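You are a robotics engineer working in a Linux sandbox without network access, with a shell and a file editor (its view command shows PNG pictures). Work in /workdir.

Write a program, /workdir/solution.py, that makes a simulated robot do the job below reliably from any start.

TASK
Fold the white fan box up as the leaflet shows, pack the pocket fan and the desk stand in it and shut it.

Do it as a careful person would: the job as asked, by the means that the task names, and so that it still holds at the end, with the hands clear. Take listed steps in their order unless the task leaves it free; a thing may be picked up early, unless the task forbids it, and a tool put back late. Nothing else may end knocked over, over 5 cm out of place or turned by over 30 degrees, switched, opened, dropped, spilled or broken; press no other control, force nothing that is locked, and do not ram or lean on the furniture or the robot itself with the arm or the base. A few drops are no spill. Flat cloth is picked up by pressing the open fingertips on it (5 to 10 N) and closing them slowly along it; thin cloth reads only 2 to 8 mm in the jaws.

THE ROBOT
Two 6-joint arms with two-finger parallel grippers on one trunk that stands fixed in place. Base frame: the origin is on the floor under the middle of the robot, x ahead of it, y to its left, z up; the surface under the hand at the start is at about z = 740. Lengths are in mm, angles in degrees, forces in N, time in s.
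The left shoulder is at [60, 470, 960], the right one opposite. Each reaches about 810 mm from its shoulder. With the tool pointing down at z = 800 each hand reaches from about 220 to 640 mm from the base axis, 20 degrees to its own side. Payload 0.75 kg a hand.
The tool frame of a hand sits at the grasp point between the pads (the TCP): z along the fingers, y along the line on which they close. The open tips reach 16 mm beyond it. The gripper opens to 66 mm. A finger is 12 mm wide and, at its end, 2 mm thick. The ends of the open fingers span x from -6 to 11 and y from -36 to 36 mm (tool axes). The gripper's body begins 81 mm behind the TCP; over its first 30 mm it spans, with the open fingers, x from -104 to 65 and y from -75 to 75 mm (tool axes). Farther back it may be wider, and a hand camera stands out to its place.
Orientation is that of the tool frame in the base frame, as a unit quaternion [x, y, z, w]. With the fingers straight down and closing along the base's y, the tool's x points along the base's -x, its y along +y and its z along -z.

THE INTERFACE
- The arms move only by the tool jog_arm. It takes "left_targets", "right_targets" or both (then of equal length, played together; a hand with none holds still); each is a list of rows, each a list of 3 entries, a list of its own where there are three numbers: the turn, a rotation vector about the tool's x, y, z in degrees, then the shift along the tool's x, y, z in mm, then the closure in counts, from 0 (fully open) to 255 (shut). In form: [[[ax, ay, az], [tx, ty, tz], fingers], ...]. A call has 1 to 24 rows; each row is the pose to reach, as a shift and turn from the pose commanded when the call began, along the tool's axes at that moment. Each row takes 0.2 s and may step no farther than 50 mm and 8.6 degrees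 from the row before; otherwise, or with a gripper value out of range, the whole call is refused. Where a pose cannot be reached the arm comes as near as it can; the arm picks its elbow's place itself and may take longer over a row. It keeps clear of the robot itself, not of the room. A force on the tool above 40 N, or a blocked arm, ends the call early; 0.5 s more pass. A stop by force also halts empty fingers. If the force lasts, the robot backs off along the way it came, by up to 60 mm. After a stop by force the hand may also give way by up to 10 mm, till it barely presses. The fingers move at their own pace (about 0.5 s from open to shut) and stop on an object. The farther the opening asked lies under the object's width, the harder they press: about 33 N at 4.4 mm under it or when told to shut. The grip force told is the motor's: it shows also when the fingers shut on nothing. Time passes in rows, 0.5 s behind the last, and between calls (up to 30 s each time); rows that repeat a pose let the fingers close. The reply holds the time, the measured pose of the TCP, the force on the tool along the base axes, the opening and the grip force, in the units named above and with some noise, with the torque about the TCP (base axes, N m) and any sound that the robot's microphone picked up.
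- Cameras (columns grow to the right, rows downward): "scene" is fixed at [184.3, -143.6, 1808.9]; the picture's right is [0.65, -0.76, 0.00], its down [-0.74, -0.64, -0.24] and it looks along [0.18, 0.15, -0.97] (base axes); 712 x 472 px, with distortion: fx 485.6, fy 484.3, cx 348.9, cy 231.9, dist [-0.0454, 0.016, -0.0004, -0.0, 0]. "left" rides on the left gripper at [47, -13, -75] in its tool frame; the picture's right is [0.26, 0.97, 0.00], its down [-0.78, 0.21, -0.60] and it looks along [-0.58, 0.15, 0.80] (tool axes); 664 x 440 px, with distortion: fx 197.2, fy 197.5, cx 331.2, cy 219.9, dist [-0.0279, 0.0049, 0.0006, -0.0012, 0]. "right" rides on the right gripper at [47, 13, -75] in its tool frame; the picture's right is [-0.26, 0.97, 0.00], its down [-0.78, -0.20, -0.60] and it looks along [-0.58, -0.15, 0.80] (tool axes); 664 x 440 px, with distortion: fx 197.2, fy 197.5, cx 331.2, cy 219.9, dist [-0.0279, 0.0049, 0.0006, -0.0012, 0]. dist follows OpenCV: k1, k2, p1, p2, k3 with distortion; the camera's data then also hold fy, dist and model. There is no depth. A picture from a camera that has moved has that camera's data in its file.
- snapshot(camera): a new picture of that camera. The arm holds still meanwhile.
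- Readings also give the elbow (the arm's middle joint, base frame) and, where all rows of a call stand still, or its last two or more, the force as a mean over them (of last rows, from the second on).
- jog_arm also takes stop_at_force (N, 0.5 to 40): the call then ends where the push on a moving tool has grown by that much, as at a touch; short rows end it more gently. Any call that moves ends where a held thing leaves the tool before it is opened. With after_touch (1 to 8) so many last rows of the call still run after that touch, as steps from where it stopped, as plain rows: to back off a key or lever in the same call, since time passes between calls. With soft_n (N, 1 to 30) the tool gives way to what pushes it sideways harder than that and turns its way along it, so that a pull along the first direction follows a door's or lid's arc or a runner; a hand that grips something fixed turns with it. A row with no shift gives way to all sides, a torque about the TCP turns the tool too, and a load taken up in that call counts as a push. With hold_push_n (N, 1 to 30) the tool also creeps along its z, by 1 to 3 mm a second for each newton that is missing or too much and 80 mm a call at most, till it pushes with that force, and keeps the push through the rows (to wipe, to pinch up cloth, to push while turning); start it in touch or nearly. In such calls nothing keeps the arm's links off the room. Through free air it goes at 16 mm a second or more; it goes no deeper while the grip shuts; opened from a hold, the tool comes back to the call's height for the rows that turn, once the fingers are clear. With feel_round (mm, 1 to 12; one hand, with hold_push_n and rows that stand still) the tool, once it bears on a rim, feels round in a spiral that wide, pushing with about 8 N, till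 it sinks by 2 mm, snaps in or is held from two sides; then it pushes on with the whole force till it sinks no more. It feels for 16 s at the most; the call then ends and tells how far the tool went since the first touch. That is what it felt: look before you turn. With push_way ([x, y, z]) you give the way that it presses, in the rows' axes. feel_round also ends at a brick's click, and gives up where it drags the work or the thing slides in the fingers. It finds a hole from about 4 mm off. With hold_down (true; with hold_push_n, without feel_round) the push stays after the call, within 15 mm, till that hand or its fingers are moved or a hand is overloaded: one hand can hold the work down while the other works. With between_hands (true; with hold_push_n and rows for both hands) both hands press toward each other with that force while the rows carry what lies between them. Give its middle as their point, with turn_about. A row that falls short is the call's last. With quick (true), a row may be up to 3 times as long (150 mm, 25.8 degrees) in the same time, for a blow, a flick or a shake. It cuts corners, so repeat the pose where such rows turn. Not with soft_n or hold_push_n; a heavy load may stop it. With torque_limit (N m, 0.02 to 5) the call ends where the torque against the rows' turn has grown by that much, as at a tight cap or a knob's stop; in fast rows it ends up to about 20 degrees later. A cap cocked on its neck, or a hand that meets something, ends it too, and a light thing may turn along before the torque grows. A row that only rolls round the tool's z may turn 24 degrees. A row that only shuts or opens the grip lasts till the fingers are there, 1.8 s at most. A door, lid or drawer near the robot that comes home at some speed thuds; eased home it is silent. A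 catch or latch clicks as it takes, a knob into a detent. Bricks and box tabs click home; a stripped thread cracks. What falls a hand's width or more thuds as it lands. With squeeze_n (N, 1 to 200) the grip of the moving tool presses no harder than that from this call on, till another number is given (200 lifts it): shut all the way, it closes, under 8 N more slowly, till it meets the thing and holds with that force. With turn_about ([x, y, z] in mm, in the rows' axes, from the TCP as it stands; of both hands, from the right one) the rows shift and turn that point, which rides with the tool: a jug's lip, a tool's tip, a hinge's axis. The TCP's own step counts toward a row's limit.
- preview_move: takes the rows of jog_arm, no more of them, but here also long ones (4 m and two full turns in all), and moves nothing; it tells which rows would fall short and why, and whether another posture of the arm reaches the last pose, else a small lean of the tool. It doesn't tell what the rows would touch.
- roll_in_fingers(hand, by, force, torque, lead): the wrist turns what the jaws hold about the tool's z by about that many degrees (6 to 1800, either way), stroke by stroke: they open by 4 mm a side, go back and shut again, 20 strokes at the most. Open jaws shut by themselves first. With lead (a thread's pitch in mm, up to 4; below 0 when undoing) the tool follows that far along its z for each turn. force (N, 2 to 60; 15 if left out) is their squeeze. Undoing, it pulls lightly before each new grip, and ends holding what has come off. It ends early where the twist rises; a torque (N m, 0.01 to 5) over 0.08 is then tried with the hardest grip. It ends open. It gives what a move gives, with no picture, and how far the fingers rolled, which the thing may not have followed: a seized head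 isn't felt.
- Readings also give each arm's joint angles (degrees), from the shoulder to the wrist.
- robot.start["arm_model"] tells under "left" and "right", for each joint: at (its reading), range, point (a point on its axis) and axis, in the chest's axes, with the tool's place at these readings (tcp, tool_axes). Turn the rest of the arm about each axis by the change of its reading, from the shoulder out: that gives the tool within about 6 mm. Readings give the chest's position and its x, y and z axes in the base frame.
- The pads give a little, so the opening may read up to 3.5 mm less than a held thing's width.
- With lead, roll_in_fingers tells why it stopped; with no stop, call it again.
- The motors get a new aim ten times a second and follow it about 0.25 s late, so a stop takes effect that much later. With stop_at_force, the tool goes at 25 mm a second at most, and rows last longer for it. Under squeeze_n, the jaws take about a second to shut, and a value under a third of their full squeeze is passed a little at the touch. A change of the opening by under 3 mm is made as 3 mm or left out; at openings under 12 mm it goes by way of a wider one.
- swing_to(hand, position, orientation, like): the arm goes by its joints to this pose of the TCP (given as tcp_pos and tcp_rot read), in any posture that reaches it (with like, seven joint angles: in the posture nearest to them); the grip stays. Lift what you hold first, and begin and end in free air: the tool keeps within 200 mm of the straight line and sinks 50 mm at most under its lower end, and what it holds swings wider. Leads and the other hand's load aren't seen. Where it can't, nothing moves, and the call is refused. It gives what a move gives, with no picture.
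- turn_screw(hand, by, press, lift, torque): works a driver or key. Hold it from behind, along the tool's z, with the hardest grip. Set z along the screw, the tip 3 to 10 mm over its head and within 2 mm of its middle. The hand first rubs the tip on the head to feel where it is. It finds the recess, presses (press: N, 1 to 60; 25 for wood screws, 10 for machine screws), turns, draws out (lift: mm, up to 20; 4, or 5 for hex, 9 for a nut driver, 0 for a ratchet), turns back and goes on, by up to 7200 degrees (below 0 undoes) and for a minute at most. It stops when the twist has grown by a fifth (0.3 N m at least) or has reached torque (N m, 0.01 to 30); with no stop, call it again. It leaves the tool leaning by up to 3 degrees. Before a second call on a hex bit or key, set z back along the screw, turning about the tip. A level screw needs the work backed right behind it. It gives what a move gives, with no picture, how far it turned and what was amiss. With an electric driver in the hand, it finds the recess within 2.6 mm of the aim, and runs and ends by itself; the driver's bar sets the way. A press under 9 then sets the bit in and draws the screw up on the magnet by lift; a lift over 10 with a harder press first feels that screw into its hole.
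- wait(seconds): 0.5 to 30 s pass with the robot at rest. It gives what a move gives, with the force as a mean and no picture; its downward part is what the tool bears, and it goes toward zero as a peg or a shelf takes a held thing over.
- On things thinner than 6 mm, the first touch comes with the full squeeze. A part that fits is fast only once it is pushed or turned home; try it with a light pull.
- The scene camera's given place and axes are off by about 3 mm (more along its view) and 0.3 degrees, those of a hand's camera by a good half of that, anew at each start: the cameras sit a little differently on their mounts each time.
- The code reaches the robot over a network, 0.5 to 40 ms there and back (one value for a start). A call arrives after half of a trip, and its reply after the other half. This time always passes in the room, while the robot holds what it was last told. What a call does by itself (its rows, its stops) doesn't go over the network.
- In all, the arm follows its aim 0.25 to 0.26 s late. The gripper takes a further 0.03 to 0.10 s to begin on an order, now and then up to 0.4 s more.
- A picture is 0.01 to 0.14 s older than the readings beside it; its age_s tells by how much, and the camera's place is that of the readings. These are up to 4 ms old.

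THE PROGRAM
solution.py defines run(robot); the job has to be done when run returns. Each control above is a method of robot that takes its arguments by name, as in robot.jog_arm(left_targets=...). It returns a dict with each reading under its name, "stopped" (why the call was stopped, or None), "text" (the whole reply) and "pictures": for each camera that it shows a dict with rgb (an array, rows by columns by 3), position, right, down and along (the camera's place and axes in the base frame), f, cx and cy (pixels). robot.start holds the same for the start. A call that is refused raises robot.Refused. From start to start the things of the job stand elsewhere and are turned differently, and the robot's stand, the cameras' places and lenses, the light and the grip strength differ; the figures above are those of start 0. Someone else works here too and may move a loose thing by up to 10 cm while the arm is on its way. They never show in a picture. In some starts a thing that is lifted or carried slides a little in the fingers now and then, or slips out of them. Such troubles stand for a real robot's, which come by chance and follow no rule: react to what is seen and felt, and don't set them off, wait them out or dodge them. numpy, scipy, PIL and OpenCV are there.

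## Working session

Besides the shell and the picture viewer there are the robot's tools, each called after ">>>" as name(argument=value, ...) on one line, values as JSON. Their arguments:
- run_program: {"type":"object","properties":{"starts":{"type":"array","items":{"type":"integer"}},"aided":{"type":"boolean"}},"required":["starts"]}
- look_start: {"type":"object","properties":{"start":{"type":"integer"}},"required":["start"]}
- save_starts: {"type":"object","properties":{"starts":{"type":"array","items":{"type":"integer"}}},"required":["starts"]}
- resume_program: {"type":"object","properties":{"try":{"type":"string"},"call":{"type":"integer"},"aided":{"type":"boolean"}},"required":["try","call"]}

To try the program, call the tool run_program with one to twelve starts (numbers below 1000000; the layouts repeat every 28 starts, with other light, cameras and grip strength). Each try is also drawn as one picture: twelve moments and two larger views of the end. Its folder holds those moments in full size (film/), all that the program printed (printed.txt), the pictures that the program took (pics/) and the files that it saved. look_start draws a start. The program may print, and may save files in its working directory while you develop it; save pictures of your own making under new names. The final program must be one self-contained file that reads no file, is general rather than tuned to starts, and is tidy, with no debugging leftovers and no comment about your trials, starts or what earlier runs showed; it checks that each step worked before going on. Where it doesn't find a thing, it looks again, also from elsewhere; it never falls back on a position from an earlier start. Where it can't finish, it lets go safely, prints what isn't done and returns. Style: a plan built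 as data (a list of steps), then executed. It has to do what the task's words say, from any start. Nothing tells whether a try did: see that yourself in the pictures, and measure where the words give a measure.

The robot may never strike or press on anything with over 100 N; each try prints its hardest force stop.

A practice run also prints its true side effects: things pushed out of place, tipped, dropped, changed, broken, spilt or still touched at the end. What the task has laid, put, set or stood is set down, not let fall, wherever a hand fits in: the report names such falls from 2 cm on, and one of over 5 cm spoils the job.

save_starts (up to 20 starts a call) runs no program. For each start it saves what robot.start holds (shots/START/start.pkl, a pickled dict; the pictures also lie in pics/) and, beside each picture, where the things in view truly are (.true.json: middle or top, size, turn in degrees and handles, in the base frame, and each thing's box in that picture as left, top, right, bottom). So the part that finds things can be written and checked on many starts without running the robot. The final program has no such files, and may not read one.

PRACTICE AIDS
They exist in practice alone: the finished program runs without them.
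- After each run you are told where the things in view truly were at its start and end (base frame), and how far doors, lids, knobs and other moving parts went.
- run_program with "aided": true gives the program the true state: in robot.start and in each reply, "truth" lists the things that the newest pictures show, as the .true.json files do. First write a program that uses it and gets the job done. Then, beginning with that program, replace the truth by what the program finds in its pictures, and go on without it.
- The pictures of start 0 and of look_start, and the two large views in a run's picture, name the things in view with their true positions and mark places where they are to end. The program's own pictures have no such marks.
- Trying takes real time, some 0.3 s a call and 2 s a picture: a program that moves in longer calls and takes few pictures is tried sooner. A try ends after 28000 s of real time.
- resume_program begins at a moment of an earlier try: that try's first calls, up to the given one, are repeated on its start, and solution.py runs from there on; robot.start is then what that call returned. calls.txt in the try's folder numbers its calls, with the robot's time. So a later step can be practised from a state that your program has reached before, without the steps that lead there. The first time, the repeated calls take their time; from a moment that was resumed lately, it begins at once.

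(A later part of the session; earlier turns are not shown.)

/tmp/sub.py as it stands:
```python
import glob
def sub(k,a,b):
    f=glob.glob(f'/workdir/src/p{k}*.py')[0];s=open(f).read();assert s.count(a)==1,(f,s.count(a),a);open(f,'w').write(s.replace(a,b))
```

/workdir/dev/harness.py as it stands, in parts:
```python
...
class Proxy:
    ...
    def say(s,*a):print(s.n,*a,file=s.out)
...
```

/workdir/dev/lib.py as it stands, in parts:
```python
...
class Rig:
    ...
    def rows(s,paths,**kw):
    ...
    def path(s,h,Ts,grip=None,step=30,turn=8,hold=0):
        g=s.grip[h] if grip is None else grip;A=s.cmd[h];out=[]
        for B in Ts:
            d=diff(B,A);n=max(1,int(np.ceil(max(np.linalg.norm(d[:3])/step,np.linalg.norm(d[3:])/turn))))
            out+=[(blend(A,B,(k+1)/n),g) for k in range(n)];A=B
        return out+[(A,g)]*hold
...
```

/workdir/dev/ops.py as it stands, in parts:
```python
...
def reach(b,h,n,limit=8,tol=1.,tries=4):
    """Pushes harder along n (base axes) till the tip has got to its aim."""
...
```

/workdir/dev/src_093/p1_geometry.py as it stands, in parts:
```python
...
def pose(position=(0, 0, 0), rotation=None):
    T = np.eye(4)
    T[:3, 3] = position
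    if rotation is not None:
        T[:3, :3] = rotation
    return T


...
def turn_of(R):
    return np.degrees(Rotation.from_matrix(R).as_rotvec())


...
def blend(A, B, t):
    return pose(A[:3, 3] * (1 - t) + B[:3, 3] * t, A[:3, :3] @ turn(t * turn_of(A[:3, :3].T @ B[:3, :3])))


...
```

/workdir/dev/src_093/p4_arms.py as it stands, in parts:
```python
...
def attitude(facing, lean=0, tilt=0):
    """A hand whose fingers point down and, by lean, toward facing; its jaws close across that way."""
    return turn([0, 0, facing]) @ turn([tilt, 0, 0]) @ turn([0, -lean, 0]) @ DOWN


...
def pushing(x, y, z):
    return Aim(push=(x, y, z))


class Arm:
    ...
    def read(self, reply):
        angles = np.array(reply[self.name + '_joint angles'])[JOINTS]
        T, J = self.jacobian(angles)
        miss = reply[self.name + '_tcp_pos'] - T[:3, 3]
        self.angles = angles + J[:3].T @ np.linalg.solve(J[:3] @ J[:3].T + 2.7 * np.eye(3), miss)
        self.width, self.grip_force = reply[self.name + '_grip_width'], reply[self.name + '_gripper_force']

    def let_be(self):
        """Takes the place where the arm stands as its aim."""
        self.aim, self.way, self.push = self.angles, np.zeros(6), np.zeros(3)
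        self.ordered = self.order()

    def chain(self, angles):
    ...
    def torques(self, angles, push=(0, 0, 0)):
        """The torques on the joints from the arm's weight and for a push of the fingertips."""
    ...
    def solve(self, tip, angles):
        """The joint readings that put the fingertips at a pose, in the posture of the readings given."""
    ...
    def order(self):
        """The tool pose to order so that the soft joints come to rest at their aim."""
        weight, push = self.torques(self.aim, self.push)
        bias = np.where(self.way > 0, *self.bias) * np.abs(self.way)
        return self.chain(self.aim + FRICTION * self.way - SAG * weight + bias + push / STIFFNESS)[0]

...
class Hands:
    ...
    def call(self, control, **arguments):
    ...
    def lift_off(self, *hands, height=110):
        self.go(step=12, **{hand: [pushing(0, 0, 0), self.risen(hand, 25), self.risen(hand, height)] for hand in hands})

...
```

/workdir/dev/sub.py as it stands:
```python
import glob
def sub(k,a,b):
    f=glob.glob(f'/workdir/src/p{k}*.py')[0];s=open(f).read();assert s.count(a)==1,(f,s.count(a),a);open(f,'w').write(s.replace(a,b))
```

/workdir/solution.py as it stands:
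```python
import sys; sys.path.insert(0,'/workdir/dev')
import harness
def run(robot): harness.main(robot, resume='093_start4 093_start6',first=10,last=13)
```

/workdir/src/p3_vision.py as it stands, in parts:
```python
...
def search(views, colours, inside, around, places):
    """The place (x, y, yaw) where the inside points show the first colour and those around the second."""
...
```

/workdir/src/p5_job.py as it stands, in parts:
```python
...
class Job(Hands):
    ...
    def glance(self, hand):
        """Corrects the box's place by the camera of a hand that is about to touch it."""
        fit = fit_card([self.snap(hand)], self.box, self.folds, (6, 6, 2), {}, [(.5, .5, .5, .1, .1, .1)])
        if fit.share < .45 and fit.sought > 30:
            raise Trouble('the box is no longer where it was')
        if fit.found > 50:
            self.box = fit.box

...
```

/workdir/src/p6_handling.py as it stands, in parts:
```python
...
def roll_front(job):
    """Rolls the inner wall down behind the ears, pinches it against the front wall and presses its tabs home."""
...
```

```bash
cd /workdir; cat > dev/f <<'E'
#!/bin/bash
# dev/f RUN FROM TO : only lines where front/rim/inner or ears change
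cd /workdir; W=230 dev/w $1 $2 $3 | grep -v "glance\|survey:83" | grep -E "##|inner=|rim=|front=|be=|!!|==|stop" | sed -E 's/ F[-0-9,]+ / /g; s/ [NF](fe|s)\*?=[0-9\/]+//g; s/\|[-0-9, ]+/ /'
E
chmod +x dev/f; dev/f 094 266 345; dev/f 095 286 345; dev/s 095
```

```text
## runs/094_start4
266 == 10 lift the inner wall
267 hold:9 r:-29.3,-41.5,113.5 e0.7,-0.4,-2.4 w66 p0,0,0  Nbe=91 Fbe=93
282 pinch_up:122 l:-29.0,143.9,19.2 e1.0,2.2,-2.1 w48 p-0,-2,-20  inner=37 rim=6
282 !! trouble pinch_up:122 a pose was out of reach
283 let_go:44 l:-29.0,147.0,22.4 e-0.0,3.1,3.2 w60 p0,0,0 r:-24.2,-40.6,5.0 e4.2,-2.5,-0.2 w63 p0,0,0  inner=13 rim=-0
284 let_go:44 l:-29.3,143.4,23.0 e-1.7,50.5,-57.8 w61 p0,0,0 r:-31.8,-59.9,6.0 e-2.6,27.4,-62.3 w66 p0,0,0  Nbe=72
284 !! trouble let_go:44 a pose was out of reach
285 !! trouble let_go:44 a pose was out of reach
293 survey  391.2,22.4,-8.2 d -11.3,-8.0,-1.5 n563 s0.88 err -6.8,-1.6,-0.2 inner*=8/13 Nbe=90/73
302 bend_over:158 l:39.8,116.7,42.3 e6.4,8.5,2.0 w66 p-0,-6,0  inner=33 rim=11 front=9
303 bend_over:159 l:40.4,103.3,46.6 e7.0,10.5,2.6 w66 p-0,-6,0  inner=49 rim=14 front=8
304 bend_over:160 l:40.4,97.8,47.6 e7.0,4.9,3.6 w66 p-0,-11,0  inner=52 front=11
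305 bend_over:160 l:40.3,94.9,49.2 e6.9,2.1,5.2 w66 p-0,-14,0  inner=55
306 bend_over:162 l:40.2,93.8,49.9 e6.8,1.0,5.8 w66 p-0,-15,0  inner=57
308 bend_over:163  inner=62
309 bend_over:165 l:32.2,145.6,87.1 e-1.2,0.8,-0.5 w66 p0,0,0  inner=32 rim=1 front=1
314 survey  393.6,22.5,-8.8 d 0.8,1.4,-0.9 n565 s0.90 err -6.4,-1.5,0.2 inner*=33/32 Nbe=88/73
314 == 11 fold the front wall up
321 raise_front:268 l:36.1,108.2,23.8 e3.0,7.5,-1.4 w66 p0,0,0  inner=41 rim=4 front=4
322 raise_front:269 l:36.0,98.2,28.4 e2.9,-0.0,1.8 w66 p-0,-10,5  inner=44 rim=5 front=8
323 raise_front:269 l:36.4,94.9,38.1 e3.3,-1.4,2.7 w66 p-1,-10,3  inner=39 front=17
324 raise_front:269 l:34.7,93.6,43.0 e1.6,0.6,-0.7 w66 p-2,-9,1  inner=36 front=22
325 raise_front:269 l:33.6,89.6,50.6 e0.5,2.2,-2.8 w66 p-2,-9,-1  front=30
326 raise_front:269 l:33.5,82.2,60.6 e0.4,3.6,-2.9 w66 p-2,-9,-2  front=41
327 raise_front:269 l:33.6,71.0,70.0 e0.6,3.1,-1.6 w66 p-3,-10,-3  front=54
328 raise_front:269 l:33.3,56.7,77.7 e0.3,1.0,0.4 w66 p-3,-9,-4  front=68
329 raise_front:269 l:33.0,42.5,80.6 e-0.1,-0.1,0.3 w66 p-3,-8,-5  front=81
330 raise_front:269 l:32.9,32.6,80.6 e-0.2,0.0,-0.1 w66 p-3,-7,-6  front=90
332 raise_front:270 l:31.8,105.9,130.2 e-1.3,0.2,-0.0 w66 p0,0,0  inner=32 rim=2 front=45
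337 survey  394.2,23.3,-8.8 d -1.4,1.0,-0.1 n581 s0.85 err -6.8,-1.7,0.2 front*=45/45 Nbe=86/73
337 == 12 crease the inner wall
345 lay_inner_over:294 l:33.5,153.2,85.0 e0.1,2.1,2.2 w66 p-0,-1,0  inner=36
## runs/095_start6
286 == 10 lift the inner wall
287 hold:9 r:-28.7,-41.8,116.3 e1.2,-0.8,0.4 w66 p0,0,0  Nbe=90 Fbe=92
299 pinch_up:122 l:-30.7,143.9,17.8 e-0.7,1.9,-3.4 w48 p-0,-2,-20  inner=35 rim=7
299 !! trouble pinch_up:122 a pose was out of reach
300 let_go:44 l:-30.3,144.8,21.5 e0.4,0.9,3.7 w62 p0,0,0 r:-26.7,-41.4,4.6 e2.4,0.1,0.1 w64 p0,0,0  inner=12 rim=-0
301 let_go:44 l:-30.2,142.7,22.1 e-0.8,49.6,-57.5 w63 p0,0,0 r:-29.7,-50.3,5.2 e-0.3,40.2,-62.6 w66 p0,0,0  Nbe=83
301 !! trouble let_go:44 a pose was out of reach
302 !! trouble let_go:44 a pose was out of reach
303 let_go:44 r:-38.3,-107.4,53.1 e-8.4,-8.2,-16.1 w66 p0,0,0  Nbe=72
310 survey  392.8,24.6,-8.7 d -8.2,-7.3,-2.3 n638 s0.89 err -3.2,-1.4,0.3 inner*=9/12 Nbe=90/72
319 bend_over:158 l:40.6,115.5,43.3 e7.2,7.3,3.1 w66 p-0,-6,0  inner=32 rim=12 front=11
320 bend_over:159 l:40.4,99.6,46.4 e7.0,6.7,2.4 w66 p-0,-6,0  inner=47 rim=13 front=12
321 bend_over:160 l:40.6,97.0,48.0 e7.2,4.1,3.9 w66 p-0,-9,0  inner=50
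322 bend_over:160 l:40.6,95.1,48.8 e7.2,2.2,4.8 w66 p-0,-11,0  inner=52
324 bend_over:163  inner=54 front=14
325 bend_over:162 l:40.8,91.9,50.0 e7.3,-1.0,6.0 w66 p-0,-13,0  inner=58
327 bend_over:165 l:34.6,144.8,88.8 e1.2,-0.0,1.2 w66 p0,0,0  inner=31 rim=1 front=0
332 survey  395.2,23.6,-9.7 d 2.3,0.2,-1.0 n634 s0.91 err -2.8,-1.4,0.3 inner*=32/31 Nbe=90/72
332 == 11 fold the front wall up
339 raise_front:268 l:35.6,107.2,24.5 e2.5,6.5,-0.7 w66 p0,0,0  inner=40 rim=4 front=5
340 raise_front:269 l:36.3,97.6,28.9 e3.2,-0.6,2.3 w66 p-0,-10,5  inner=43 front=10
341 raise_front:269 l:36.5,93.5,39.2 e3.4,-2.7,3.8 w66 p-1,-10,3  inner=37 front=20
342 raise_front:269 l:35.9,91.7,44.4 e2.9,-1.3,0.7 w66 p-2,-9,0  inner=34 front=25
343 raise_front:269 l:33.0,89.7,49.8 e-0.0,2.3,-3.6 w66 p-3,-8,-2  front=30
344 raise_front:269 l:33.1,81.2,60.2 e0.0,2.5,-3.4 w66 p-3,-8,-2  front=42
345 raise_front:269 l:33.0,69.1,70.0 e-0.0,1.2,-1.6 w66 p-3,-8,-3  front=56
## 095_start6 FAIL 10@286 11@332 12@355 13@377
   [10] 299 !! trouble pinch_up:122 a pose was out of reach
   [10] 301 !! trouble let_go:44 a pose was out of reach
   [10] 302 !! trouble let_go:44 a pose was out of reach
   [13] 404 !! trouble press_tabs_home:344 a pose was out of reach
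   [13] 436 !! trouble roll_front:327 the inner wall is not pinched against the front wall
   [13] 461 !! trouble roll_front:318 stopped in row 1 (left hand): the force on the tool passed its limit at 45 N (the readings are from after the stop); the commanded pose is n
   [13] 486 !! trouble roll_front:318 stopped in row 1 (left hand): the force on the tool passed its limit at 41 N (the readings are from after the stop); the commanded pose is n
   [13] 491 !! FAILED stopped in row 1 (left hand): the force on the tool passed its limit at 41 N (the readings are from after the stop); the commanded pose is now the measured 
```

```bash
cd /workdir; grep -E "^(282|284|285) >>" runs/094_start4/out.txt | cut -c1-400; grep -E "^(299|404) >>" runs/095_start6/out.txt | cut -c1-400;  W=250 dev/w 095 392 440 | grep -v "hold:\|survey:83\|lay_inner"
```

```text
282 >> left hand out of reach, approached as far as the arm can: row 12 (row 12: the arm would meet the other arm; short by 2.0 mm and 3.0 degrees)
284 >> left hand out of reach, approached as far as the arm can: row 2 (row 2: the arm would meet the other arm; short by 12.0 mm and 0.0 degrees)
285 >> left hand out of reach, approached as far as the arm can: row 2 (row 2: the arm would meet the other arm; short by 13.0 mm and 0.0 degrees)
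299 >> left hand out of reach, approached as far as the arm can: row 12 (row 12: the arm would meet the other arm; short by 2.0 mm and 4.0 degrees)
404 >> right hand out of reach, approached as far as the arm can: row 2 (row 2: the arm would meet the other arm; short by 17.0 mm and 1.0 degrees)
## runs/095_start6
393 roll_front:318 l:33.7,51.3,37.2 e0.2,-2.1,3.5 w45 p0,3,-5 F-8,5,12 r:-30.1,-7.2,4.9 e-0.7,0.6,-1.0 w6 p0,-2,-19 F-2,-3,24 |399,27,-10 inner=112 rim=12 front=90
394 roll_front:318 l:33.7,50.9,34.0 e0.2,-5.8,6.3 w39 p-0,5,-6 F5,-9,15 r:-30.1,-7.2,4.8 e-0.7,0.7,-1.0 w6 p0,-3,-19 F-2,-2,24 |399,27,-10 inner=115 rim=16
395 roll_front:318 l:33.5,53.5,28.5 e0.1,-5.7,4.4 w35 p-0,11,-11 F10,-14,17 r:-30.2,-7.1,4.8 e-0.8,0.8,-1.1 w6 p0,-7,-18 F-4,-1,25 |399,27,-10 rim=25 Ns=84
396 roll_front:318 l:32.6,58.9,20.8 e-0.8,-2.3,-0.3 w31 p-0,17,-13 F5,-13,16 r:-30.1,-6.9,4.6 e-0.7,1.0,-1.3 w6 p1,-10,-18 F-1,4,24 |399,28,-9 inner=117 rim=38
397 roll_front:318 l:27.5,71.8,6.0 e-6.0,8.3,-12.6 w27 p0,21,-12 F4,-14,6 r:-30.2,-6.8,4.7 e-0.8,1.0,-1.2 w6 p1,-13,-18 F-2,5,23 |399,28,-9 inner=123 rim=55 Ns=87
398 roll_front:318 l:26.6,71.6,5.0 e-6.8,6.0,-12.0 w23 p2,21,-7 F11,-20,-3 r:-30.5,-6.8,4.7 e-1.1,1.0,-1.2 w6 p1,-15,-17 F1,10,22 |399,29,-9 inner=121 rim=58
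399 roll_front:323 l:24.2,69.0,5.6 e-9.3,3.4,-11.4 w9 p2,21,-7 F8,-21,1 |399,32,-7
400 roll_front:325 l:23.7,69.8,5.4 e-0.5,0.8,-0.2 w9 p0,0,0 F6,-5,-0 r:-31.3,-5.9,5.4 e-1.9,2.0,-0.5 w6 p0,0,-10 F-3,-6,15 |399,33,-7
401 press_tabs_home:341 r:-31.2,-7.9,78.1 e-1.8,-0.0,-1.9 w6 p0,0,0 F-0,-0,-5 |398,34,-8 inner=120 rim=60
402 press_tabs_home:342 r:-66.6,-9.7,95.8 e-1.6,0.3,0.7 w66 p0,0,0 F-2,-10,0 |398,34,-9
403 glance right 399.0,35.9,-9.9 d 1.4,12.2,0.1 n78 s0.80 err 1.0,1.9,-0.9
404 press_tabs_home:344 r:-64.6,-4.7,81.8 e0.4,-64.1,5.8 w52 p0,0,0 F-2,-9,1 |398,34,-9
404 !! trouble press_tabs_home:344 a pose was out of reach
405 let_go:44 l:22.6,56.7,6.6 e-0.3,-0.4,0.2 w66 p0,0,0 F10,-7,-3 r:-65.0,-4.2,82.3 e-0.4,0.4,0.5 w66 p0,0,0 F-2,-9,1 |396,32,-10 inner=71 rim=33 front=52 Nfe=87
406 let_go:44 l:17.7,53.0,91.0 e1.4,-0.7,4.9 w66 p0,0,0 F1,1,-5 r:-79.3,-19.4,117.7 e1.0,0.5,-7.1 w66 p0,0,0 F3,12,-2 |396,28,-10
407 let_go:44 l:15.7,52.6,174.6 e-0.7,-1.1,4.6 w66 p0,0,0 F1,-0,-5 r:-79.7,-19.4,163.2 e0.6,0.4,-6.8 w66 p0,0,0 F1,1,-5 |396,28,-10
408 let_go:49 l:-150.9,342.9,226.2 e-167.3,289.2,56.2 w66 p0,0,0 F6,-1,2 |396,28,-10
409 let_go:49 r:-12.0,-444.7,226.8 e68.3,-424.8,56.8 w66 p0,0,0 F6,3,0 |396,28,-10
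413 survey  392.7,24.8,-10.2 d -4.2,-12.0,-0.3 n669 s0.90 err -3.3,-3.2,-0.2 front*=53/52 rim*=58/33 inner*=44/71 Nbe=89/73
415 glance right 392.9,25.8,-9.9 d -0.1,1.0,0.4 n69 s0.78 err -3.1,-2.2,0.1
419 glance left 392.9,25.8,-9.9 d 0.0,0.0,0.0 n29 s0.97 err -3.1,-2.2,0.1
429 roll_front:318 l:35.8,66.4,24.7 e2.3,13.0,-9.0 w45 p-0,3,-5 F-9,9,3 r:-28.4,-8.1,4.8 e1.6,-0.0,-1.1 w6 p0,-2,-19 F-1,-5,26 |396,28,-10 rim=32 front=63
430 roll_front:318 l:35.8,71.0,22.0 e2.3,14.3,-5.7 w43 p-1,1,-3 F2,0,11 r:-28.3,-8.2,4.7 e1.7,-0.2,-1.2 w6 p-0,-3,-19 F-2,-3,22 |396,28,-10 inner=81 rim=27 front=57
431 roll_front:318 l:35.6,76.1,18.4 e2.2,16.9,-5.7 w43 p-1,5,-4 F-2,2,8 r:-28.3,-8.2,4.7 e1.7,-0.1,-1.2 w6 p-1,-6,-18 F1,2,24 |396,28,-10 rim=33 front=51
432 roll_front:318 l:35.6,82.1,13.4 e2.1,20.8,-7.7 w43 p-2,9,-5 F1,-1,10 r:-28.4,-8.4,4.7 e1.6,-0.3,-1.1 w6 p-1,-9,-18 F2,6,22 |396,28,-10 inner=85 rim=38 front=43 Ns=89
433 roll_front:318 l:35.4,85.8,10.1 e2.0,22.3,-8.6 w42 p-3,13,-4 F-4,2,7 r:-28.5,-8.4,4.8 e1.5,-0.3,-1.1 w6 p-2,-12,-18 F1,5,23 |396,28,-10 front=39 Nfe=86 Ffe=86
434 roll_front:318 l:35.6,87.6,8.4 e2.1,22.0,-8.6 w41 p-3,16,-2 F9,-9,0 r:-28.6,-8.5,4.8 e1.4,-0.5,-1.1 w6 p-2,-14,-17 F-0,6,22 |396,28,-10 inner=87 front=37 Fs=90
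435 roll_front:323 l:35.4,87.7,8.5 e1.9,22.1,-8.6 w41 p-3,16,-2 F9,-8,1 |396,28,-10
436 roll_front:325 l:35.4,87.7,8.6 e0.0,-0.0,0.2 w41 p0,0,0 F6,-4,0 r:-28.6,-8.5,5.1 e1.4,-0.4,-0.8 w6 p0,0,-10 F-3,-6,13 |396,28,-10
436 !! trouble roll_front:327 the inner wall is not pinched against the front wall
437 let_go:44 l:35.6,88.0,8.9 e0.2,0.3,0.5 w66 p0,0,0 F5,-3,-3 r:-29.0,-7.3,6.0 e1.0,0.8,0.2 w66 p0,0,0 F-2,-5,3 |403,28,-11 inner=71 rim=33 front=41 Ns=85 Fs=88
438 let_go:44 l:30.2,82.2,89.5 e1.0,-1.6,1.3 w66 p0,0,0 F1,-1,-4 r:-31.5,-55.3,68.6 e-1.5,2.0,-0.3 w66 p0,0,0 F3,7,-6 |401,25,-10 Ns=82
439 let_go:44 l:29.0,81.9,171.7 e-0.2,-1.9,1.7 w66 p0,0,0 F2,-1,-5 r:-31.3,-57.2,169.0 e-1.3,0.2,-1.0 w66 p0,0,0 F0,0,-5 |401,25,-10
440 let_go:49 l:-145.9,354.2,226.4 e-175.2,270.4,56.4 w66 p0,0,0 F6,-1,2 |401,25,-10
```

```bash
cd /workdir; W=250 dev/w 095 355 393 | grep -v "hold:\|survey:83" | sed -E 's/ r:[^|]*//'; W=250 dev/w 094 355 402 | grep -v "hold:\|survey:83"| sed -E 's/ r:[^|]*//'
```

```text
## runs/095_start6
355 survey  395.4,23.6,-9.7 d -1.2,-0.1,-0.1 n642 s0.84 err -2.6,-2.4,0.3 front*=45/45 Nbe=90/72
355 == 12 crease the inner wall
357 glance right 395.6,23.8,-9.6 d 0.2,0.3,0.1 n89 s0.92 err -2.4,-2.2,0.4
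360 lay_inner_over:291 l:33.6,170.6,125.0 e0.1,-0.8,-0.3 w66 p0,0,0 F-9,5,-0 |398,26,-10
361 glance left 395.6,23.8,-9.6 d 0.0,0.0,0.0 n17 s1.00 err -2.4,-2.2,0.4
362 lay_inner_over:293 l:33.4,171.4,83.6 e-0.0,-0.0,0.8 w66 p0,0,0 F2,-2,3 |398,26,-10
363 lay_inner_over:294 l:33.8,151.2,84.7 e0.4,-0.9,2.2 w66 p-0,-1,0 F-8,6,3 |398,26,-10 inner=38 rim=3
364 lay_inner_over:294 l:33.9,119.7,94.3 e0.4,-1.8,0.0 w66 p-0,-2,-1 F-9,7,1 |398,26,-10 front=62
365 lay_inner_over:294 l:33.8,95.9,94.4 e0.4,-1.0,-0.6 w66 p-0,-2,-2 F-9,7,1 |398,26,-10 front=76
366 lay_inner_over:294 l:33.7,73.9,87.9 e0.2,-1.0,-0.7 w66 p-0,-2,-3 F-8,8,2 |398,26,-10 inner=45 rim=6 front=87 Nfe=89
367 lay_inner_over:294 l:33.2,67.0,80.4 e-0.3,0.1,-1.0 w66 p-0,-1,-4 F-8,7,4 |398,26,-10 inner=51 rim=8 front=90
368 lay_inner_over:294 l:33.0,60.0,64.1 e-0.4,1.4,-2.2 w66 p-0,0,-6 F-5,5,6 |398,26,-10 inner=73 rim=13 Nfe=91
369 lay_inner_over:294 l:33.1,59.8,57.7 e-0.4,1.8,-1.0 w66 p-0,1,-5 F2,-1,7 |399,26,-10 inner=84
370 lay_inner_over:294 l:33.2,61.3,49.1 e-0.2,2.4,-2.0 w66 p-0,2,-5 F1,-1,8 |399,26,-10 inner=98
371 crease_inner:301 |399,26,-10 inner=101
372 crease_inner:302 l:34.3,171.1,126.4 e0.8,-0.4,1.1 w66 p0,0,0 F1,1,-5 |399,26,-10 inner=52 rim=0 front=40 Nfe=87
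373 crease_inner:304|399,26,-10
377 survey  396.1,24.6,-9.7 d 0.4,0.9,-0.1 n651 s0.87 err -2.9,-1.4,0.3 front*=40/40 inner*=52/52 Nbe=90/72
377 == 13 roll the inner wall over till its tabs click
379 glance right 396.1,24.5,-9.6 d -0.0,-0.1,0.1 n114 s0.90 err -2.9,-1.5,0.4
382 lay_inner_over:291 l:33.9,161.8,125.4 e0.4,-1.2,0.0 w66 p0,0,0 F-9,5,-0 |399,26,-10
383 glance left 395.5,24.2,-10.0 d -0.5,-0.4,-0.4 n62 s0.90 err -3.5,-1.8,-0.0
384 lay_inner_over:293 l:34.1,162.2,81.3 e0.6,-0.8,0.7 w66 p0,0,0 F3,-1,3 |399,26,-10
385 lay_inner_over:294 l:34.7,142.1,81.5 e1.3,-2.3,1.2 w66 p-0,-1,0 F-10,6,1 |399,27,-10 inner=56 front=42
386 lay_inner_over:294 l:33.9,106.9,88.9 e0.5,-0.7,-0.9 w66 p-0,-1,-1 F-10,7,0 |399,27,-10 inner=58 front=63
387 lay_inner_over:294 l:33.8,85.2,84.6 e0.3,0.1,-1.8 w66 p-1,-1,-2 F-10,8,1 |399,27,-10 inner=66 rim=2 front=74
388 lay_inner_over:294 l:33.7,68.2,74.3 e0.3,1.6,-2.3 w66 p-1,-1,-3 F-9,8,2 |399,27,-10 inner=74 rim=4 front=84
389 lay_inner_over:294 l:34.0,64.2,65.9 e0.5,2.8,-2.2 w66 p-1,-1,-4 F-6,7,4 |399,27,-10 inner=83 rim=6 front=85
390 lay_inner_over:294 l:33.6,60.4,54.8 e0.2,2.3,-1.7 w66 p-1,-0,-4 F-6,6,6 |399,27,-10 inner=94 rim=7 front=89 Nfe=89
391 lay_inner_over:294 l:33.8,60.2,48.8 e0.4,0.8,-0.3 w66 p-1,0,-3 F2,-1,6 |399,27,-10 inner=101
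392 lay_inner_over:294 l:33.6,62.5,43.6 e0.2,0.4,1.5 w66 p-1,1,-3 F3,-3,6 |399,27,-10 inner=109 rim=9
393 roll_front:318 l:33.7,51.3,37.2 e0.2,-2.1,3.5 w45 p0,3,-5 F-8,5,12|399,27,-10 inner=112 rim=12 front=90
## runs/094_start4
355 crease_inner:304|401,26,-9
359 survey  394.8,24.9,-8.8 d 0.4,3.0,-0.1 n587 s0.86 err -6.2,-1.1,0.2 front*=52/51 inner*=56/56 Nbe=84/73
359 == 13 roll the inner wall over till its tabs click
361 glance right 394.9,25.1,-8.5 d 0.0,0.3,0.3 n95 s0.75 err -6.1,-0.9,0.5
364 lay_inner_over:291 l:32.5,163.6,124.9 e-1.0,0.6,-0.4 w66 p0,0,0 F-7,4,-0 |401,26,-9
365 glance left 394.9,25.1,-8.5 d 0.0,0.0,0.0 n33 s0.94 err -6.1,-0.9,0.5
366 lay_inner_over:293 l:33.2,163.2,88.1 e-0.3,0.2,0.4 w66 p0,0,0 F1,-2,3 |401,26,-9
367 lay_inner_over:294 l:33.1,123.8,87.7 e-0.3,-0.8,0.3 w66 p-0,-1,-0 F-8,6,-0 |401,26,-9
368 lay_inner_over:294 l:33.5,106.0,88.4 e0.1,0.5,-0.2 w66 p0,-2,-1 F-8,6,1 |401,26,-9 inner=61 front=61
369 lay_inner_over:294 l:33.4,85.5,83.3 e-0.1,2.1,-1.2 w66 p0,-2,-2 F-7,7,1 |401,26,-9 inner=69 rim=3 front=71
370 lay_inner_over:294 l:33.5,68.0,72.3 e0.1,2.5,-2.0 w66 p0,-2,-3 F-7,6,3 |401,26,-9 inner=79 rim=5 front=81 Nfe=88
371 lay_inner_over:294 l:33.2,62.2,64.9 e-0.2,1.3,-0.7 w66 p0,-2,-4 F-7,6,3 |401,26,-9 inner=86 front=85
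372 lay_inner_over:294 l:33.6,58.6,55.9 e0.1,0.4,-0.7 w66 p0,-1,-5 F-3,3,5 |401,26,-9 inner=94 rim=8 front=88
373 lay_inner_over:294 l:33.1,60.9,46.4 e-0.3,1.5,-2.7 w66 p0,-0,-4 F-5,4,5 |401,26,-9 inner=107
374 lay_inner_over:294 l:33.4,61.9,42.0 e-0.0,-0.3,-0.1 w66 p0,0,-3 F2,-2,7 |401,26,-9 inner=113 rim=9 Nfe=90
375 roll_front:318 l:33.0,53.3,37.5 e-0.4,-0.2,3.8 w46 p0,3,-5 F-5,2,12|401,27,-9 inner=116 rim=13 front=90
376 roll_front:318 l:33.2,51.0,33.2 e-0.3,-5.6,5.5 w39 p0,5,-6 F3,-6,14|401,27,-9 inner=118 rim=17
377 roll_front:318 l:33.2,52.4,29.4 e-0.3,-6.7,5.4 w35 p0,11,-11 F9,-13,19|401,27,-9 rim=24 Ns=85
378 roll_front:318 l:32.6,58.0,22.1 e-0.8,-3.3,1.0 w33 p0,17,-13 F5,-14,17|401,27,-9 rim=39
379 roll_front:318 l:26.6,71.3,5.4 e-6.9,7.8,-13.3 w28 p1,21,-12 F2,-10,7|401,28,-8 inner=123 rim=56 Ns=88
380 roll_front:318 l:25.4,70.2,5.3 e-8.1,4.6,-11.8 w23 p3,22,-6 F7,-18,-3|401,29,-7 inner=121 rim=58
381 roll_front:323 l:22.6,67.2,6.0 e-10.8,1.5,-11.1 w9 p3,22,-6 F1,-16,-1 |400,32,-6
382 roll_front:325 l:22.9,67.5,5.7 e0.3,0.4,-0.3 w9 p0,0,0 F8,-5,-1|400,33,-6
383 press_tabs_home:341|399,34,-7
384 press_tabs_home:342|398,34,-8
385 glance right 396.9,34.2,-8.6 d 0.6,9.2,-0.2 n59 s0.61 err -1.1,0.2,-0.6
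386 press_tabs_home:344|400,37,-8 inner=120 rim=60
387 press_tabs_home:345|400,37,-9
388 press_tabs_home:348 l:23.4,61.7,5.5 e1.5,3.8,-0.5 w9 p0,0,-8 F0,-1,-0|399,38,-9
389 press_tabs_home:348 l:23.4,61.8,5.1 e1.5,3.9,-0.9 w9 p0,0,-16 F1,1,7|399,38,-9 inner=116 rim=64
390 press_tabs_home:348 l:23.5,61.9,3.8 e1.6,3.9,-2.2 w9 p0,0,-21 F6,-3,10|399,38,-9 inner=105 rim=75
391 press_tabs_home:348 l:23.4,61.7,3.2 e1.5,3.7,-2.8 w9 p0,0,-25 F9,-5,15|399,38,-9 inner=101 rim=80
392 press_tabs_home:352 l:23.1,61.9,3.5 e1.2,3.9,-2.5 w9 p0,0,0 F0,1,-11 |399,38,-9
393 press_tabs_home:353 l:21.0,60.7,4.8 e-0.9,2.7,-1.2 w30 p0,0,0 F-0,0,-4 |399,38,-8 inner=98 rim=81
394 press_tabs_home:354 l:56.0,62.9,70.6 e1.0,2.1,0.6 w0 p0,0,0 F-9,7,1 |399,38,-8 inner=94 rim=85 Ns=89
395 press_tabs_home:355 l:56.1,62.7,58.1 e1.2,1.8,2.2 w0 p0,0,0 F1,-1,3 |399,38,-8 inner=92 rim=87
396 press_tabs_home:357 l:55.8,62.9,56.1 e0.8,2.1,0.2 w0 p0,0,-12 F-0,-0,18|399,38,-8 inner=90 rim=89
397 press_tabs_home:357 l:56.0,63.0,55.8 e1.0,2.2,-0.1 w0 p0,0,-20 F5,-4,28|399,38,-8 inner=87 rim=92
398 press_tabs_home:358 l:56.1,63.4,108.4 e1.1,2.6,-1.6 w0 p0,0,0 F1,-0,-4|399,38,-8 Fs=90
402 survey  393.1,35.7,-8.7 d -4.0,0.9,-0.0 n566 s0.79 err -5.9,-2.3,-0.7 front*=90/90 rim*=90/92 inner*=90/87 Nfe=84/90 Nbe=83/73
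402 == DONE
```

```bash
cd /workdir; for s in 7 14 10; do echo "# $s"; grep -E "roll_front:3(18|23)|!!|press_tabs_home:348" runs/093_start$s/out.txt | sed -E 's/ r:[^|]*//; s/ \. [a-z_]*//; s/\|[-0-9, ]+/ /' | cut -c1-150; done; grep -E "Ns=|Fs=" runs/094_start4/out.txt | sed -E 's/ [lr]:[^|]*//g' | cut -c1-120 | head -20
```

```text
# 7
435:318 l:32.4,55.4,29.9 e-1.0,1.9,-3.8 w45 p0,3,-5 F-7,4,5 inner=128
436:318 l:32.2,55.1,27.0 e-1.2,-1.6,-0.7 w39 p0,4,-4 F2,-4,8 rim=12 inner=130
437:318 l:32.0,58.1,21.8 e-1.5,-1.1,-2.3 w35 p1,9,-7 F5,-9,7 rim=23
438:318 l:32.0,62.7,16.9 e-1.4,1.5,-4.2 w31 p1,14,-7 F1,-8,9 Ns=87 rim=38 inner=127
439:318 l:31.8,67.1,12.8 e-1.7,3.6,-5.9 w26 p2,17,-5 F6,-13,6 rim=50 inner=124
440:318 l:31.5,69.0,11.5 e-1.9,3.4,-5.6 w23 p2,19,-2 F10,-18,-6 rim=56 inner=123
441:323 l:28.4,66.1,12.0 e-5.1,0.4,-5.0 w8 p2,19,-2 F3,-16,-1  rim=58 inner=121
448:348 l:30.9,61.8,12.4 e1.8,4.0,0.4 w9 p0,0,-8 F2,-1,2 rim=60 inner=119
449:348 l:31.0,62.0,12.4 e1.9,4.1,0.4 w9 p0,0,-16 F6,-3,9 
450:348 l:30.9,61.8,10.7 e1.8,4.0,-1.3 w9 p0,0,-21 F6,-2,14 rim=73 inner=108
451:348 l:30.9,61.9,10.0 e1.8,4.1,-2.0 w9 p0,0,-25 F7,-5,16 Ns=89 rim=80 inner=100
684 !! trouble tuck_flap:558 the flap is not behind the front wall
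# 14
387:318 l:33.0,56.7,29.9 e-0.5,3.3,-3.8 w46 p0,3,-5 F-7,5,5 inner=130
388:318 l:32.4,56.4,26.4 e-1.0,-0.2,-1.4 w39 p0,4,-4 F3,-4,7 front=90 inner=136
389:318 l:32.2,57.7,22.0 e-1.2,-1.5,-2.1 w35 p0,8,-6 F5,-10,9 rim=18
390:318 l:32.5,59.0,20.1 e-1.0,-2.2,-1.0 w32 p1,13,-7 F2,-10,11 rim=25 inner=133
391:318 l:32.5,61.9,17.5 e-1.0,-1.5,-1.2 w28 p1,17,-6 F6,-13,8 rim=37 inner=129
392:318 l:32.1,62.8,16.2 e-1.4,-2.8,-0.8 w24 p1,21,-4 F12,-22,0 rim=43 inner=128
393:323 l:30.6,63.8,14.4 e-2.9,-1.8,-2.7 w8 p1,21,-4 F7,-20,0  rim=58 Ns=89 inner=121
400:348 l:32.1,62.5,14.4 e4.3,5.3,-0.0 w8 p0,0,-8 F7,-5,8 rim=60 inner=120
401:348 l:32.1,62.7,13.6 e4.2,5.5,-0.7 w9 p0,0,-16 F8,-5,12 rim=66 inner=114
402:348 l:32.1,62.8,12.2 e4.2,5.6,-2.2 w9 p0,0,-21 F9,-5,15 rim=80 inner=100
600 !! trouble glance:98 the box is no longer where it was
646 !! trouble tuck_flap:558 the flap is not behind the front wall
# 10
390:318 l:31.8,55.1,31.0 e-1.6,1.7,-2.7 w45 p-0,3,-5 F-8,4,7 front=89 inner=122
391:318 l:31.6,55.1,28.0 e-1.8,-1.6,0.3 w39 p0,4,-5 F2,-5,8 rim=16 inner=127
392:318 l:31.5,57.1,22.2 e-1.9,-2.1,-1.9 w35 p1,9,-7 F2,-7,10 Nfe=90 rim=25
393:318 l:31.3,62.3,18.0 e-2.2,1.1,-3.1 w31 p2,14,-7 F5,-12,11 rim=38 inner=126 Ns=87
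394:318 l:31.0,67.4,14.7 e-2.5,3.9,-4.0 w27 p2,18,-6 F3,-12,7 rim=52 inner=124
395:318 l:30.8,68.4,14.0 e-2.7,2.8,-3.1 w22 p3,19,-3 F7,-17,-3 rim=57 inner=122
396:323 l:28.8,65.8,14.2 e-4.7,0.1,-2.8 w9 p3,19,-3 F8,-18,0  rim=59
403:348 l:29.2,62.9,13.7 e1.7,5.3,-0.5 w8 p0,0,-8 F5,-2,1 
404:348 l:29.4,62.8,13.5 e1.9,5.2,-0.8 w8 p0,0,-16 F7,-5,11 rim=60
405:348 l:29.4,62.9,13.3 e1.9,5.2,-1.0 w8 p0,0,-21 F5,-2,13 rim=62 inner=118
406:348 l:29.3,62.9,12.8 e1.8,5.2,-1.5 w8 p0,0,-25 F10,-5,16 rim=69 inner=111
407:348 l:29.1,63.1,11.9 e1.5,5.5,-2.4 w8 p0,0,-27 F3,1,15 rim=79 inner=102 Ns=89 Fs=89
408:348 l:29.1,63.0,11.6 e1.6,5.4,-2.6 w8 p0,0,-27 F3,-0,18 rim=80 inner=100
567 !! trouble still_there:378 the right arm cannot reach [ 356. -330.  868.]
577 !! trouble still_there:378 the right arm cannot reach [ 356. -330.  868.]
587 !! trouble still_there:378 the right arm cannot reach [ 356. -330.  868.]
597 !! trouble still_there:378 the right arm cannot reach [ 356. -330.  868.]
602 !! FAILED the right arm cannot reach [ 356. -330.  868.]
267 . hold:9| 409,32,742,-7 Nbe=91 Ffe=90 Ns=87 Fbe=93 Nfe=86 Fs=88 fan@[342 328 751]158 stand@[ 384 -337  748]35
284 . let_go:44| 404,27,742,-9 Nbe=72 Ns=85
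286 . let_go:44| 404,27,742,-9 Ns=83
377 . roll_front:318| 401,27,741,-9 rim=24 Ns=85
379 . roll_front:318| 401,28,741,-8 inner=123 rim=56 Ns=88
394 . press_tabs_home:354| 399,38,741,-8 inner=94 rim=85 Ns=89
398 . press_tabs_home:358| 399,38,742,-8 Fs=90
```

```bash
cd /workdir; grep -E "^(282|283|284|285|286) " runs/094_start4/out.txt | cut -c1-330; head -5 runs/094_start4/calls.txt | cut -c1-300; grep -h "out of reach," runs/0[0-8]*/out.txt | sed -E 's/^[0-9]+ //' | cut -c1-260 | sort | uniq | head -20
```

```text
282 >> left hand out of reach, approached as far as the arm can: row 12 (row 12: the arm would meet the other arm; short by 2.0 mm and 3.0 degrees)
282 . pinch_up:122 l:-29.0,143.9,19.2 e1.0,2.2,-2.1 w48 p-0,-2,-20 F-2,7,24 | 409,32,741,-7 inner=37 rim=6
282 !! trouble pinch_up:122 a pose was out of reach
283 . let_go:44 l:-29.0,147.0,22.4 e-0.0,3.1,3.2 w60 p0,0,0 F-4,8,30 r:-24.2,-40.6,5.0 e4.2,-2.5,-0.2 w63 p0,0,0 F-3,-5,24 | 407,31,741,-7 inner=13 rim=-0
284 >> left hand out of reach, approached as far as the arm can: row 2 (row 2: the arm would meet the other arm; short by 12.0 mm and 0.0 degrees)
284 . let_go:44 l:-29.3,143.4,23.0 e-1.7,50.5,-57.8 w61 p0,0,0 F-5,10,25 r:-31.8,-59.9,6.0 e-2.6,27.4,-62.3 w66 p0,0,0 F6,7,2 | 404,27,742,-9 Nbe=72 Ns=85
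284 !! trouble let_go:44 a pose was out of reach
285 >> left hand out of reach, approached as far as the arm can: row 2 (row 2: the arm would meet the other arm; short by 13.0 mm and 0.0 degrees)
285 . let_go:44 l:-29.3,143.0,23.3 e-2.0,51.8,-60.3 w61 p0,0,0 F-4,10,23 | 404,27,742,-9
285 !! trouble let_go:44 a pose was out of reach
286 . let_go:44 r:-39.2,-113.9,61.9 e-7.6,-6.4,-8.6 w66 p0,0,0 F5,5,-4 | 404,27,742,-9 Ns=83
1 1.9 s swing_to
2 3.8 s swing_to
3 3.8 s snapshot
4 7.2 s jog_arm
5 7.2 s snapshot
>> left hand out of reach, approached as far as the arm can: row 1 (row 1: the arm can't take that pose from this posture; short by 0.0 mm and 4.0 degrees)
>> left hand out of reach, approached as far as the arm can: row 2 (row 2: the arm would meet the robot's body; short by 4.0 mm and 0.0 degrees)
>> left hand out of reach, approached as far as the arm can: row 3 (row 3: the arm would meet the robot's body; short by 5.0 mm and 0.0 degrees)
>> left hand out of reach, approached as far as the arm can: row 3 (row 3: the arm would meet the robot's body; short by 7.0 mm and 0.0 degrees)
>> left hand out of reach, approached as far as the arm can: row 4 (row 4: the arm would meet the robot's body; short by 5.0 mm and 0.0 degrees)
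>> right hand out of reach, approached as far as the arm can: row 1 (row 1: the arm would meet the other arm; short by 10.0 mm and 2.0 degrees)
>> right hand out of reach, approached as far as the arm can: row 1 (row 1: the arm would meet the robot's body; short by 6.0 mm and 0.0 degrees)
>> right hand out of reach, approached as far as the arm can: row 10 (row 10: the arm can't take that pose from this posture; short by 20.0 mm and 2.0 degrees)
>> right hand out of reach, approached as far as the arm can: row 3 (row 3: the arm would meet the other arm; short by 6.0 mm and 3.0 degrees)
>> right hand out of reach, approached as far as the arm can: row 3 (row 3: the arm would meet the robot's body; short by 3.0 mm and 0.0 degrees)
>> right hand out of reach, approached as far as the arm can: row 4 (row 4: the arm would meet the robot's body; short by 4.0 mm and 1.0 degrees)
>> right hand out of reach, approached as far as the arm can: row 5 (row 5: the arm would meet the other arm; short by 9.0 mm and 0.0 degrees)
>> right hand out of reach, approached as far as the arm can: row 5 (row 5: the arm would meet the robot's body; short by 10.0 mm and 1.0 degrees)
>> right hand out of reach, approached as far as the arm can: row 5 (row 5: the arm would meet the robot's body; short by 4.0 mm and 0.0 degrees)
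>> right hand out of reach, approached as far as the arm can: row 5 (row 5: the arm would meet the robot's body; short by 8.0 mm and 0.0 degrees)
>> right hand out of reach, approached as far as the arm can: row 9 (row 9: the arm would meet the other arm; short by 10.0 mm and 0.0 degrees)
left hand out of reach, approached as far as the arm can: row 1 (row 1: the arm can't take that pose from this posture; short by 0.0 mm and 4.0 degrees)
```

```bash
cd /workdir; python3 - <<'E'
import sys;sys.path.insert(0,'dev')
from sub import sub
sub(1,"from collections import namedtuple\n","import re\nfrom collections import namedtuple\n")
import glob
f=glob.glob('src/p4*')[0];s=open(f).read()
a=s.index("        for part in np.array_split(np.arange(len(fine))");b=s.index("    def go(self, frame=None")
s=s[:a]+'''        for part in np.array_split(np.arange(len(fine)), int(np.ceil(len(fine) / 24))):
            orders = {}
            for i, hand in enumerate(rows):
                arm = self.arms[hand]
                orders[hand] = [arm.ordered] + [fine[k][i][0] for k in part]
                moves = [(inv(arm.ordered) @ fine[k][i][0], fine[k][i][1]) for k in part]
                options[hand + '_targets'] = [[turn_of(T[:3, :3]).tolist(), T[:3, 3].tolist(), int(round(closure))]
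                                              for T, closure in moves]
                arm.ordered, arm.closure = fine[part[-1]][i]
            self.check_played(self.call('jog_arm', **options), orders)

    def check_played(self, reply, orders):
        """Raises if a call ended early, after noting which order each arm is left with."""
        shortfalls = re.findall(r'(left|right) hand out of reach.*?\\(row (\\d+).*?short by ([\\d.]+) mm and ([\\d.]+)', reply['text'])
        if not reply['stopped'] and not shortfalls:
            return
        standing = {hand: arm.ordered for hand, arm in self.arms.items()}
        for _, row, *_ in shortfalls:
            standing.update({hand: own[int(row)] for hand, own in orders.items()})
        for hand, row, *short in shortfalls:
            wanted, before = orders[hand][int(row)], orders[hand][int(row) - 1]
            whole = np.linalg.norm(gap(wanted, before).reshape(2, 3), axis=1)
            standing[hand] = blend(wanted, before, min(1, (np.array(short, float) / (whole + .1)).max()))
        for hand, arm in self.arms.items():
            arm.let_be(None if reply['stopped'] else standing[hand])
        reason = str(reply['stopped'] or 'a pose was out of reach')
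        raise (Slipped if 'left the tool' in reason else Trouble)(reason)

'''+s[b:]
open(f,'w').write(s)
sub(4,'''    def let_be(self):
        """Takes the place where the arm stands as its aim."""
        self.aim, self.way, self.push = self.angles, np.zeros(6), np.zeros(3)
        self.ordered = self.order()
''','''    def let_be(self, ordered=None):
        """Takes the place where the arm stands as its aim."""
        self.aim, self.way, self.push = self.angles, np.zeros(6), np.zeros(3)
        self.ordered = self.order() if ordered is None else ordered
''')
sub(4,"""        arm.let_be()
        arm.ordered = tool
""","""        arm.let_be(tool)
""")
sub(6,"Pinch(30, 0, 2.6, 44, 60), Bend(-30, 5, 10, 90, 6, 1, 16, 4), (-30, -45, 38), 35)","Pinch(30, 0, 2.6, 43, 60), Bend(-30, 5, 10, 90, 6, 1, 16, 4), (-25, -52, 45), 35)")
sub(7,"""        return [pushing(0, 0, 0)] + [Aim(width=OPEN)] * 5
""","""        arm = job.arms[hand]
        return [pushing(0, 0, 0)] + [Aim(width=OPEN if arm.grip_force > 1 or arm.width > 10 else None)] * 5
""")
E
cat > dev/exp13.py <<'E'
import numpy as np,re
def exp(m,job,P):
    def probe(job):
        arm=job.arms['right']
        job.lift_off('right',height=80)
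        job.go(right=[m.Aim(m.pose([-65,-25,95],m.attitude(90,18,-20)),66)]);job.glance('right')
        P.say('left at',(m.inv(job.box)@job.arms['left'].tip())[:3,3].round(),'grip',job.arms['left'].grip_force,job.arms['right'].grip_force)
        for u,att in [(-65,(90,18,-20)),(-65,(90,30,-20)),(-65,(90,40,-20)),(-65,(90,18,-30)),(-65,(90,18,-10)),(-65,(90,30,-10)),(-65,(90,18,0)),(-80,(90,18,-20)),(-65,(70,18,-20)),(-65,(110,18,-20)),(-65,(60,25,-10)),(-65,(45,25,0)),(-65,(120,25,-10)),(-65,(90,5,-20))]:
            res=[]
            for du,dz in((0,0),(15,0),(30,0),(45,0),(0,15),(0,30),(0,45)):
                R=m.attitude(*att);rows=[]
                try:
                    for v,z in((-45,95),(-10,80),(25,78),(59.5,76),(59.5,50)):
                        q=arm.solve(job.box@m.pose([u+du,v,z+dz],R),arm.aim);T=m.inv(arm.ordered)@arm.chain(q-m.SAG*arm.torques(q)[0])[0]
                        rows.append([m.turn_of(T[:3,:3]).tolist(),T[:3,3].tolist(),255])
                    t=P.robot.preview_move(right_targets=rows)['text']
                    k=re.search(r'row (\d+)[^\n]*?(other arm|body|posture|reach)',t)
                    res.append(k[1]+k[2][0] if k else 'ok')
                    if (u,att,du,dz) in((-65,(90,18,-20),0,0),(-65,(90,18,-20),45,0)):P.say(t[:400])
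                except m.Trouble:res.append('ik')
            P.say(u,att,res)
        raise SystemExit
    m.press_tabs_home=probe
    try:m.roll_front(job)
    except SystemExit:pass
E
printf "import sys; sys.path.insert(0,'/workdir/dev')\nimport harness,exp13\ndef run(robot): harness.main(robot, resume='095_start6',first=13,exp=exp13.exp)\n" > solution.py
```

```text
(no output)
```

>>> resume_program(try="095_start6", call=377)

```text
start 6: the program ran to its end; ended at 595 s after 117 calls; force stops 0; side effects: fan box front is still touched; fan box inner is still touched; picture: runs/096_start6/film.png
truly, at the start (base frame, mm): white fan box middle [390.0, 84.0, 741.0], turned -176.0 degrees; pocket fan middle [424.0, 479.0, 751.0], turned 21.0 degrees; white fan box inside top [390.0, 82.0, 743.0], turned -176.0 degrees; desk stand middle [328.0, -264.0, 748.0], turned -4.0 degrees; white fan box inner wall middle [381.0, 233.0, 741.0], turned to -0.0 degrees (shut 90.0, open 0.0); white fan box wall top middle [382.0, 204.0, 741.0], turned to -0.0 degrees (shut 90.0, open 0.0); white fan box front wall middle [384.0, 174.0, 741.0], turned to -0.0 degrees (shut 90.0, open 0.0); white fan box right lid wing middle [260.0, -104.0, 741.0], turned to 0.0 degrees (shut 90.0, open 0.0); white fan box right front ear middle [232.0, 164.0, 741.0], turned to -0.0 degrees (shut 90.0, open 0.0); white fan box right back ear middle [243.0, -16.0, 741.0], turned to 0.0 degrees (shut 90.0, open 0.0); white fan box left front ear middle [537.0, 183.0, 741.0], turned to -0.0 degrees (shut 90.0, open 0.0); white fan box lid middle [401.0, -92.0, 741.0], turned to -0.0 degrees (shut 90.0, open 0.0); white fan box back wall middle [396.0, -7.0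, 741.0], turned to -0.0 degrees (shut 90.0, open 0.0); white fan box right side middle [237.0, 74.0, 741.0], turned to 0.0 degrees (shut 90.0, open 0.0); white fan box lid flap middle [406.0, -173.0, 741.0], turned to -0.0 degrees (shut 90.0, open 0.0); white fan box left side middle [543.0, 93.0, 741.0], turned to 0.0 degrees (shut 90.0, open 0.0)
truly, at the end (base frame, mm): white fan box middle [397.0, 35.0, 742.0], turned 171.0 degrees; pocket fan middle [424.0, 479.0, 751.0], turned 21.0 degrees; white fan box inside top [396.0, 33.0, 744.0], turned 171.0 degrees; desk stand middle [334.0, -389.0, 748.0], turned -4.0 degrees; white fan box front wall middle [407.0, 98.0, 769.0], turned to 90.5 degrees (shut 90.0, open 0.0); white fan box inner wall middle [406.0, 92.0, 773.0], turned to 119.8 degrees (shut 90.0, open 0.0); white fan box wall top middle [406.0, 94.0, 798.0], turned to 59.6 degrees (shut 90.0, open 0.0); white fan box left front ear middle [503.0, 79.0, 770.0], turned to 90.0 degrees (shut 90.0, open 0.0); white fan box right back ear middle [287.0, -18.0, 769.0], turned to 72.3 degrees (shut 90.0, open 0.0); white fan box right side middle [271.0, 55.0, 769.0], turned to 87.9 degrees (shut 90.0, open 0.0); white fan box left side middle [522.0, 14.0, 769.0], turned to 88.1 degrees (shut 90.0, open 0.0); white fan box left back ear middle [484.0, -40.0, 769.0], turned to 91.6 degrees (shut 90.0, open 0.0); white fan box back wall middle [382.0, -54.0, 742.0], turned to 0.6 degrees (shut 90.0, open 0.0); white fan box lid middle [368.0, -139.0, 741.0], turned to 0.0 degrees (shut 90.0, open 0.0); white fan box right lid wing middle [228.0, -119.0, 742.0], turned to 0.1 degrees (shut 90.0, open 0.0); white fan box lid flap middle [355.0, -219.0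, 742.0], turned to 0.0 degrees (shut 90.0, open 0.0)
truly, parts that move: white fan box inner wall turns from 90 (shut) to 0 (open) degrees: -0 at the start, -0 to 121.8 on the way, 119.8 at the end; white fan box wall top turns from 90 (shut) to 0 (open) degrees: -0 at the start, -0.2 to 59.6 on the way, 59.6 at the end; white fan box front wall turns from 90 (shut) to 0 (open) degrees: -0 at the start, -0.1 to 90.7 on the way, 90.5 at the end; white fan box right lid wing turns from 90 (shut) to 0 (open) degrees: 0 at the start, 0 to 0.1 on the way, 0.1 at the end; white fan box right front ear turns from 90 (shut) to 0 (open) degrees: -0 at the start, -0 to 91.7 on the way, 90 at the end; white fan box right back ear turns from 90 (shut) to 0 (open) degrees: 0 at the start, 0 to 90.3 on the way, 72.3 at the end; white fan box left front ear turns from 90 (shut) to 0 (open) degrees: -0 at the start, -0 to 94.1 on the way, 90 at the end; white fan box lid turns from 90 (shut) to 0 (open) degrees: -0 at the start, -0.1 to -0 on the way, 0 at the end
```

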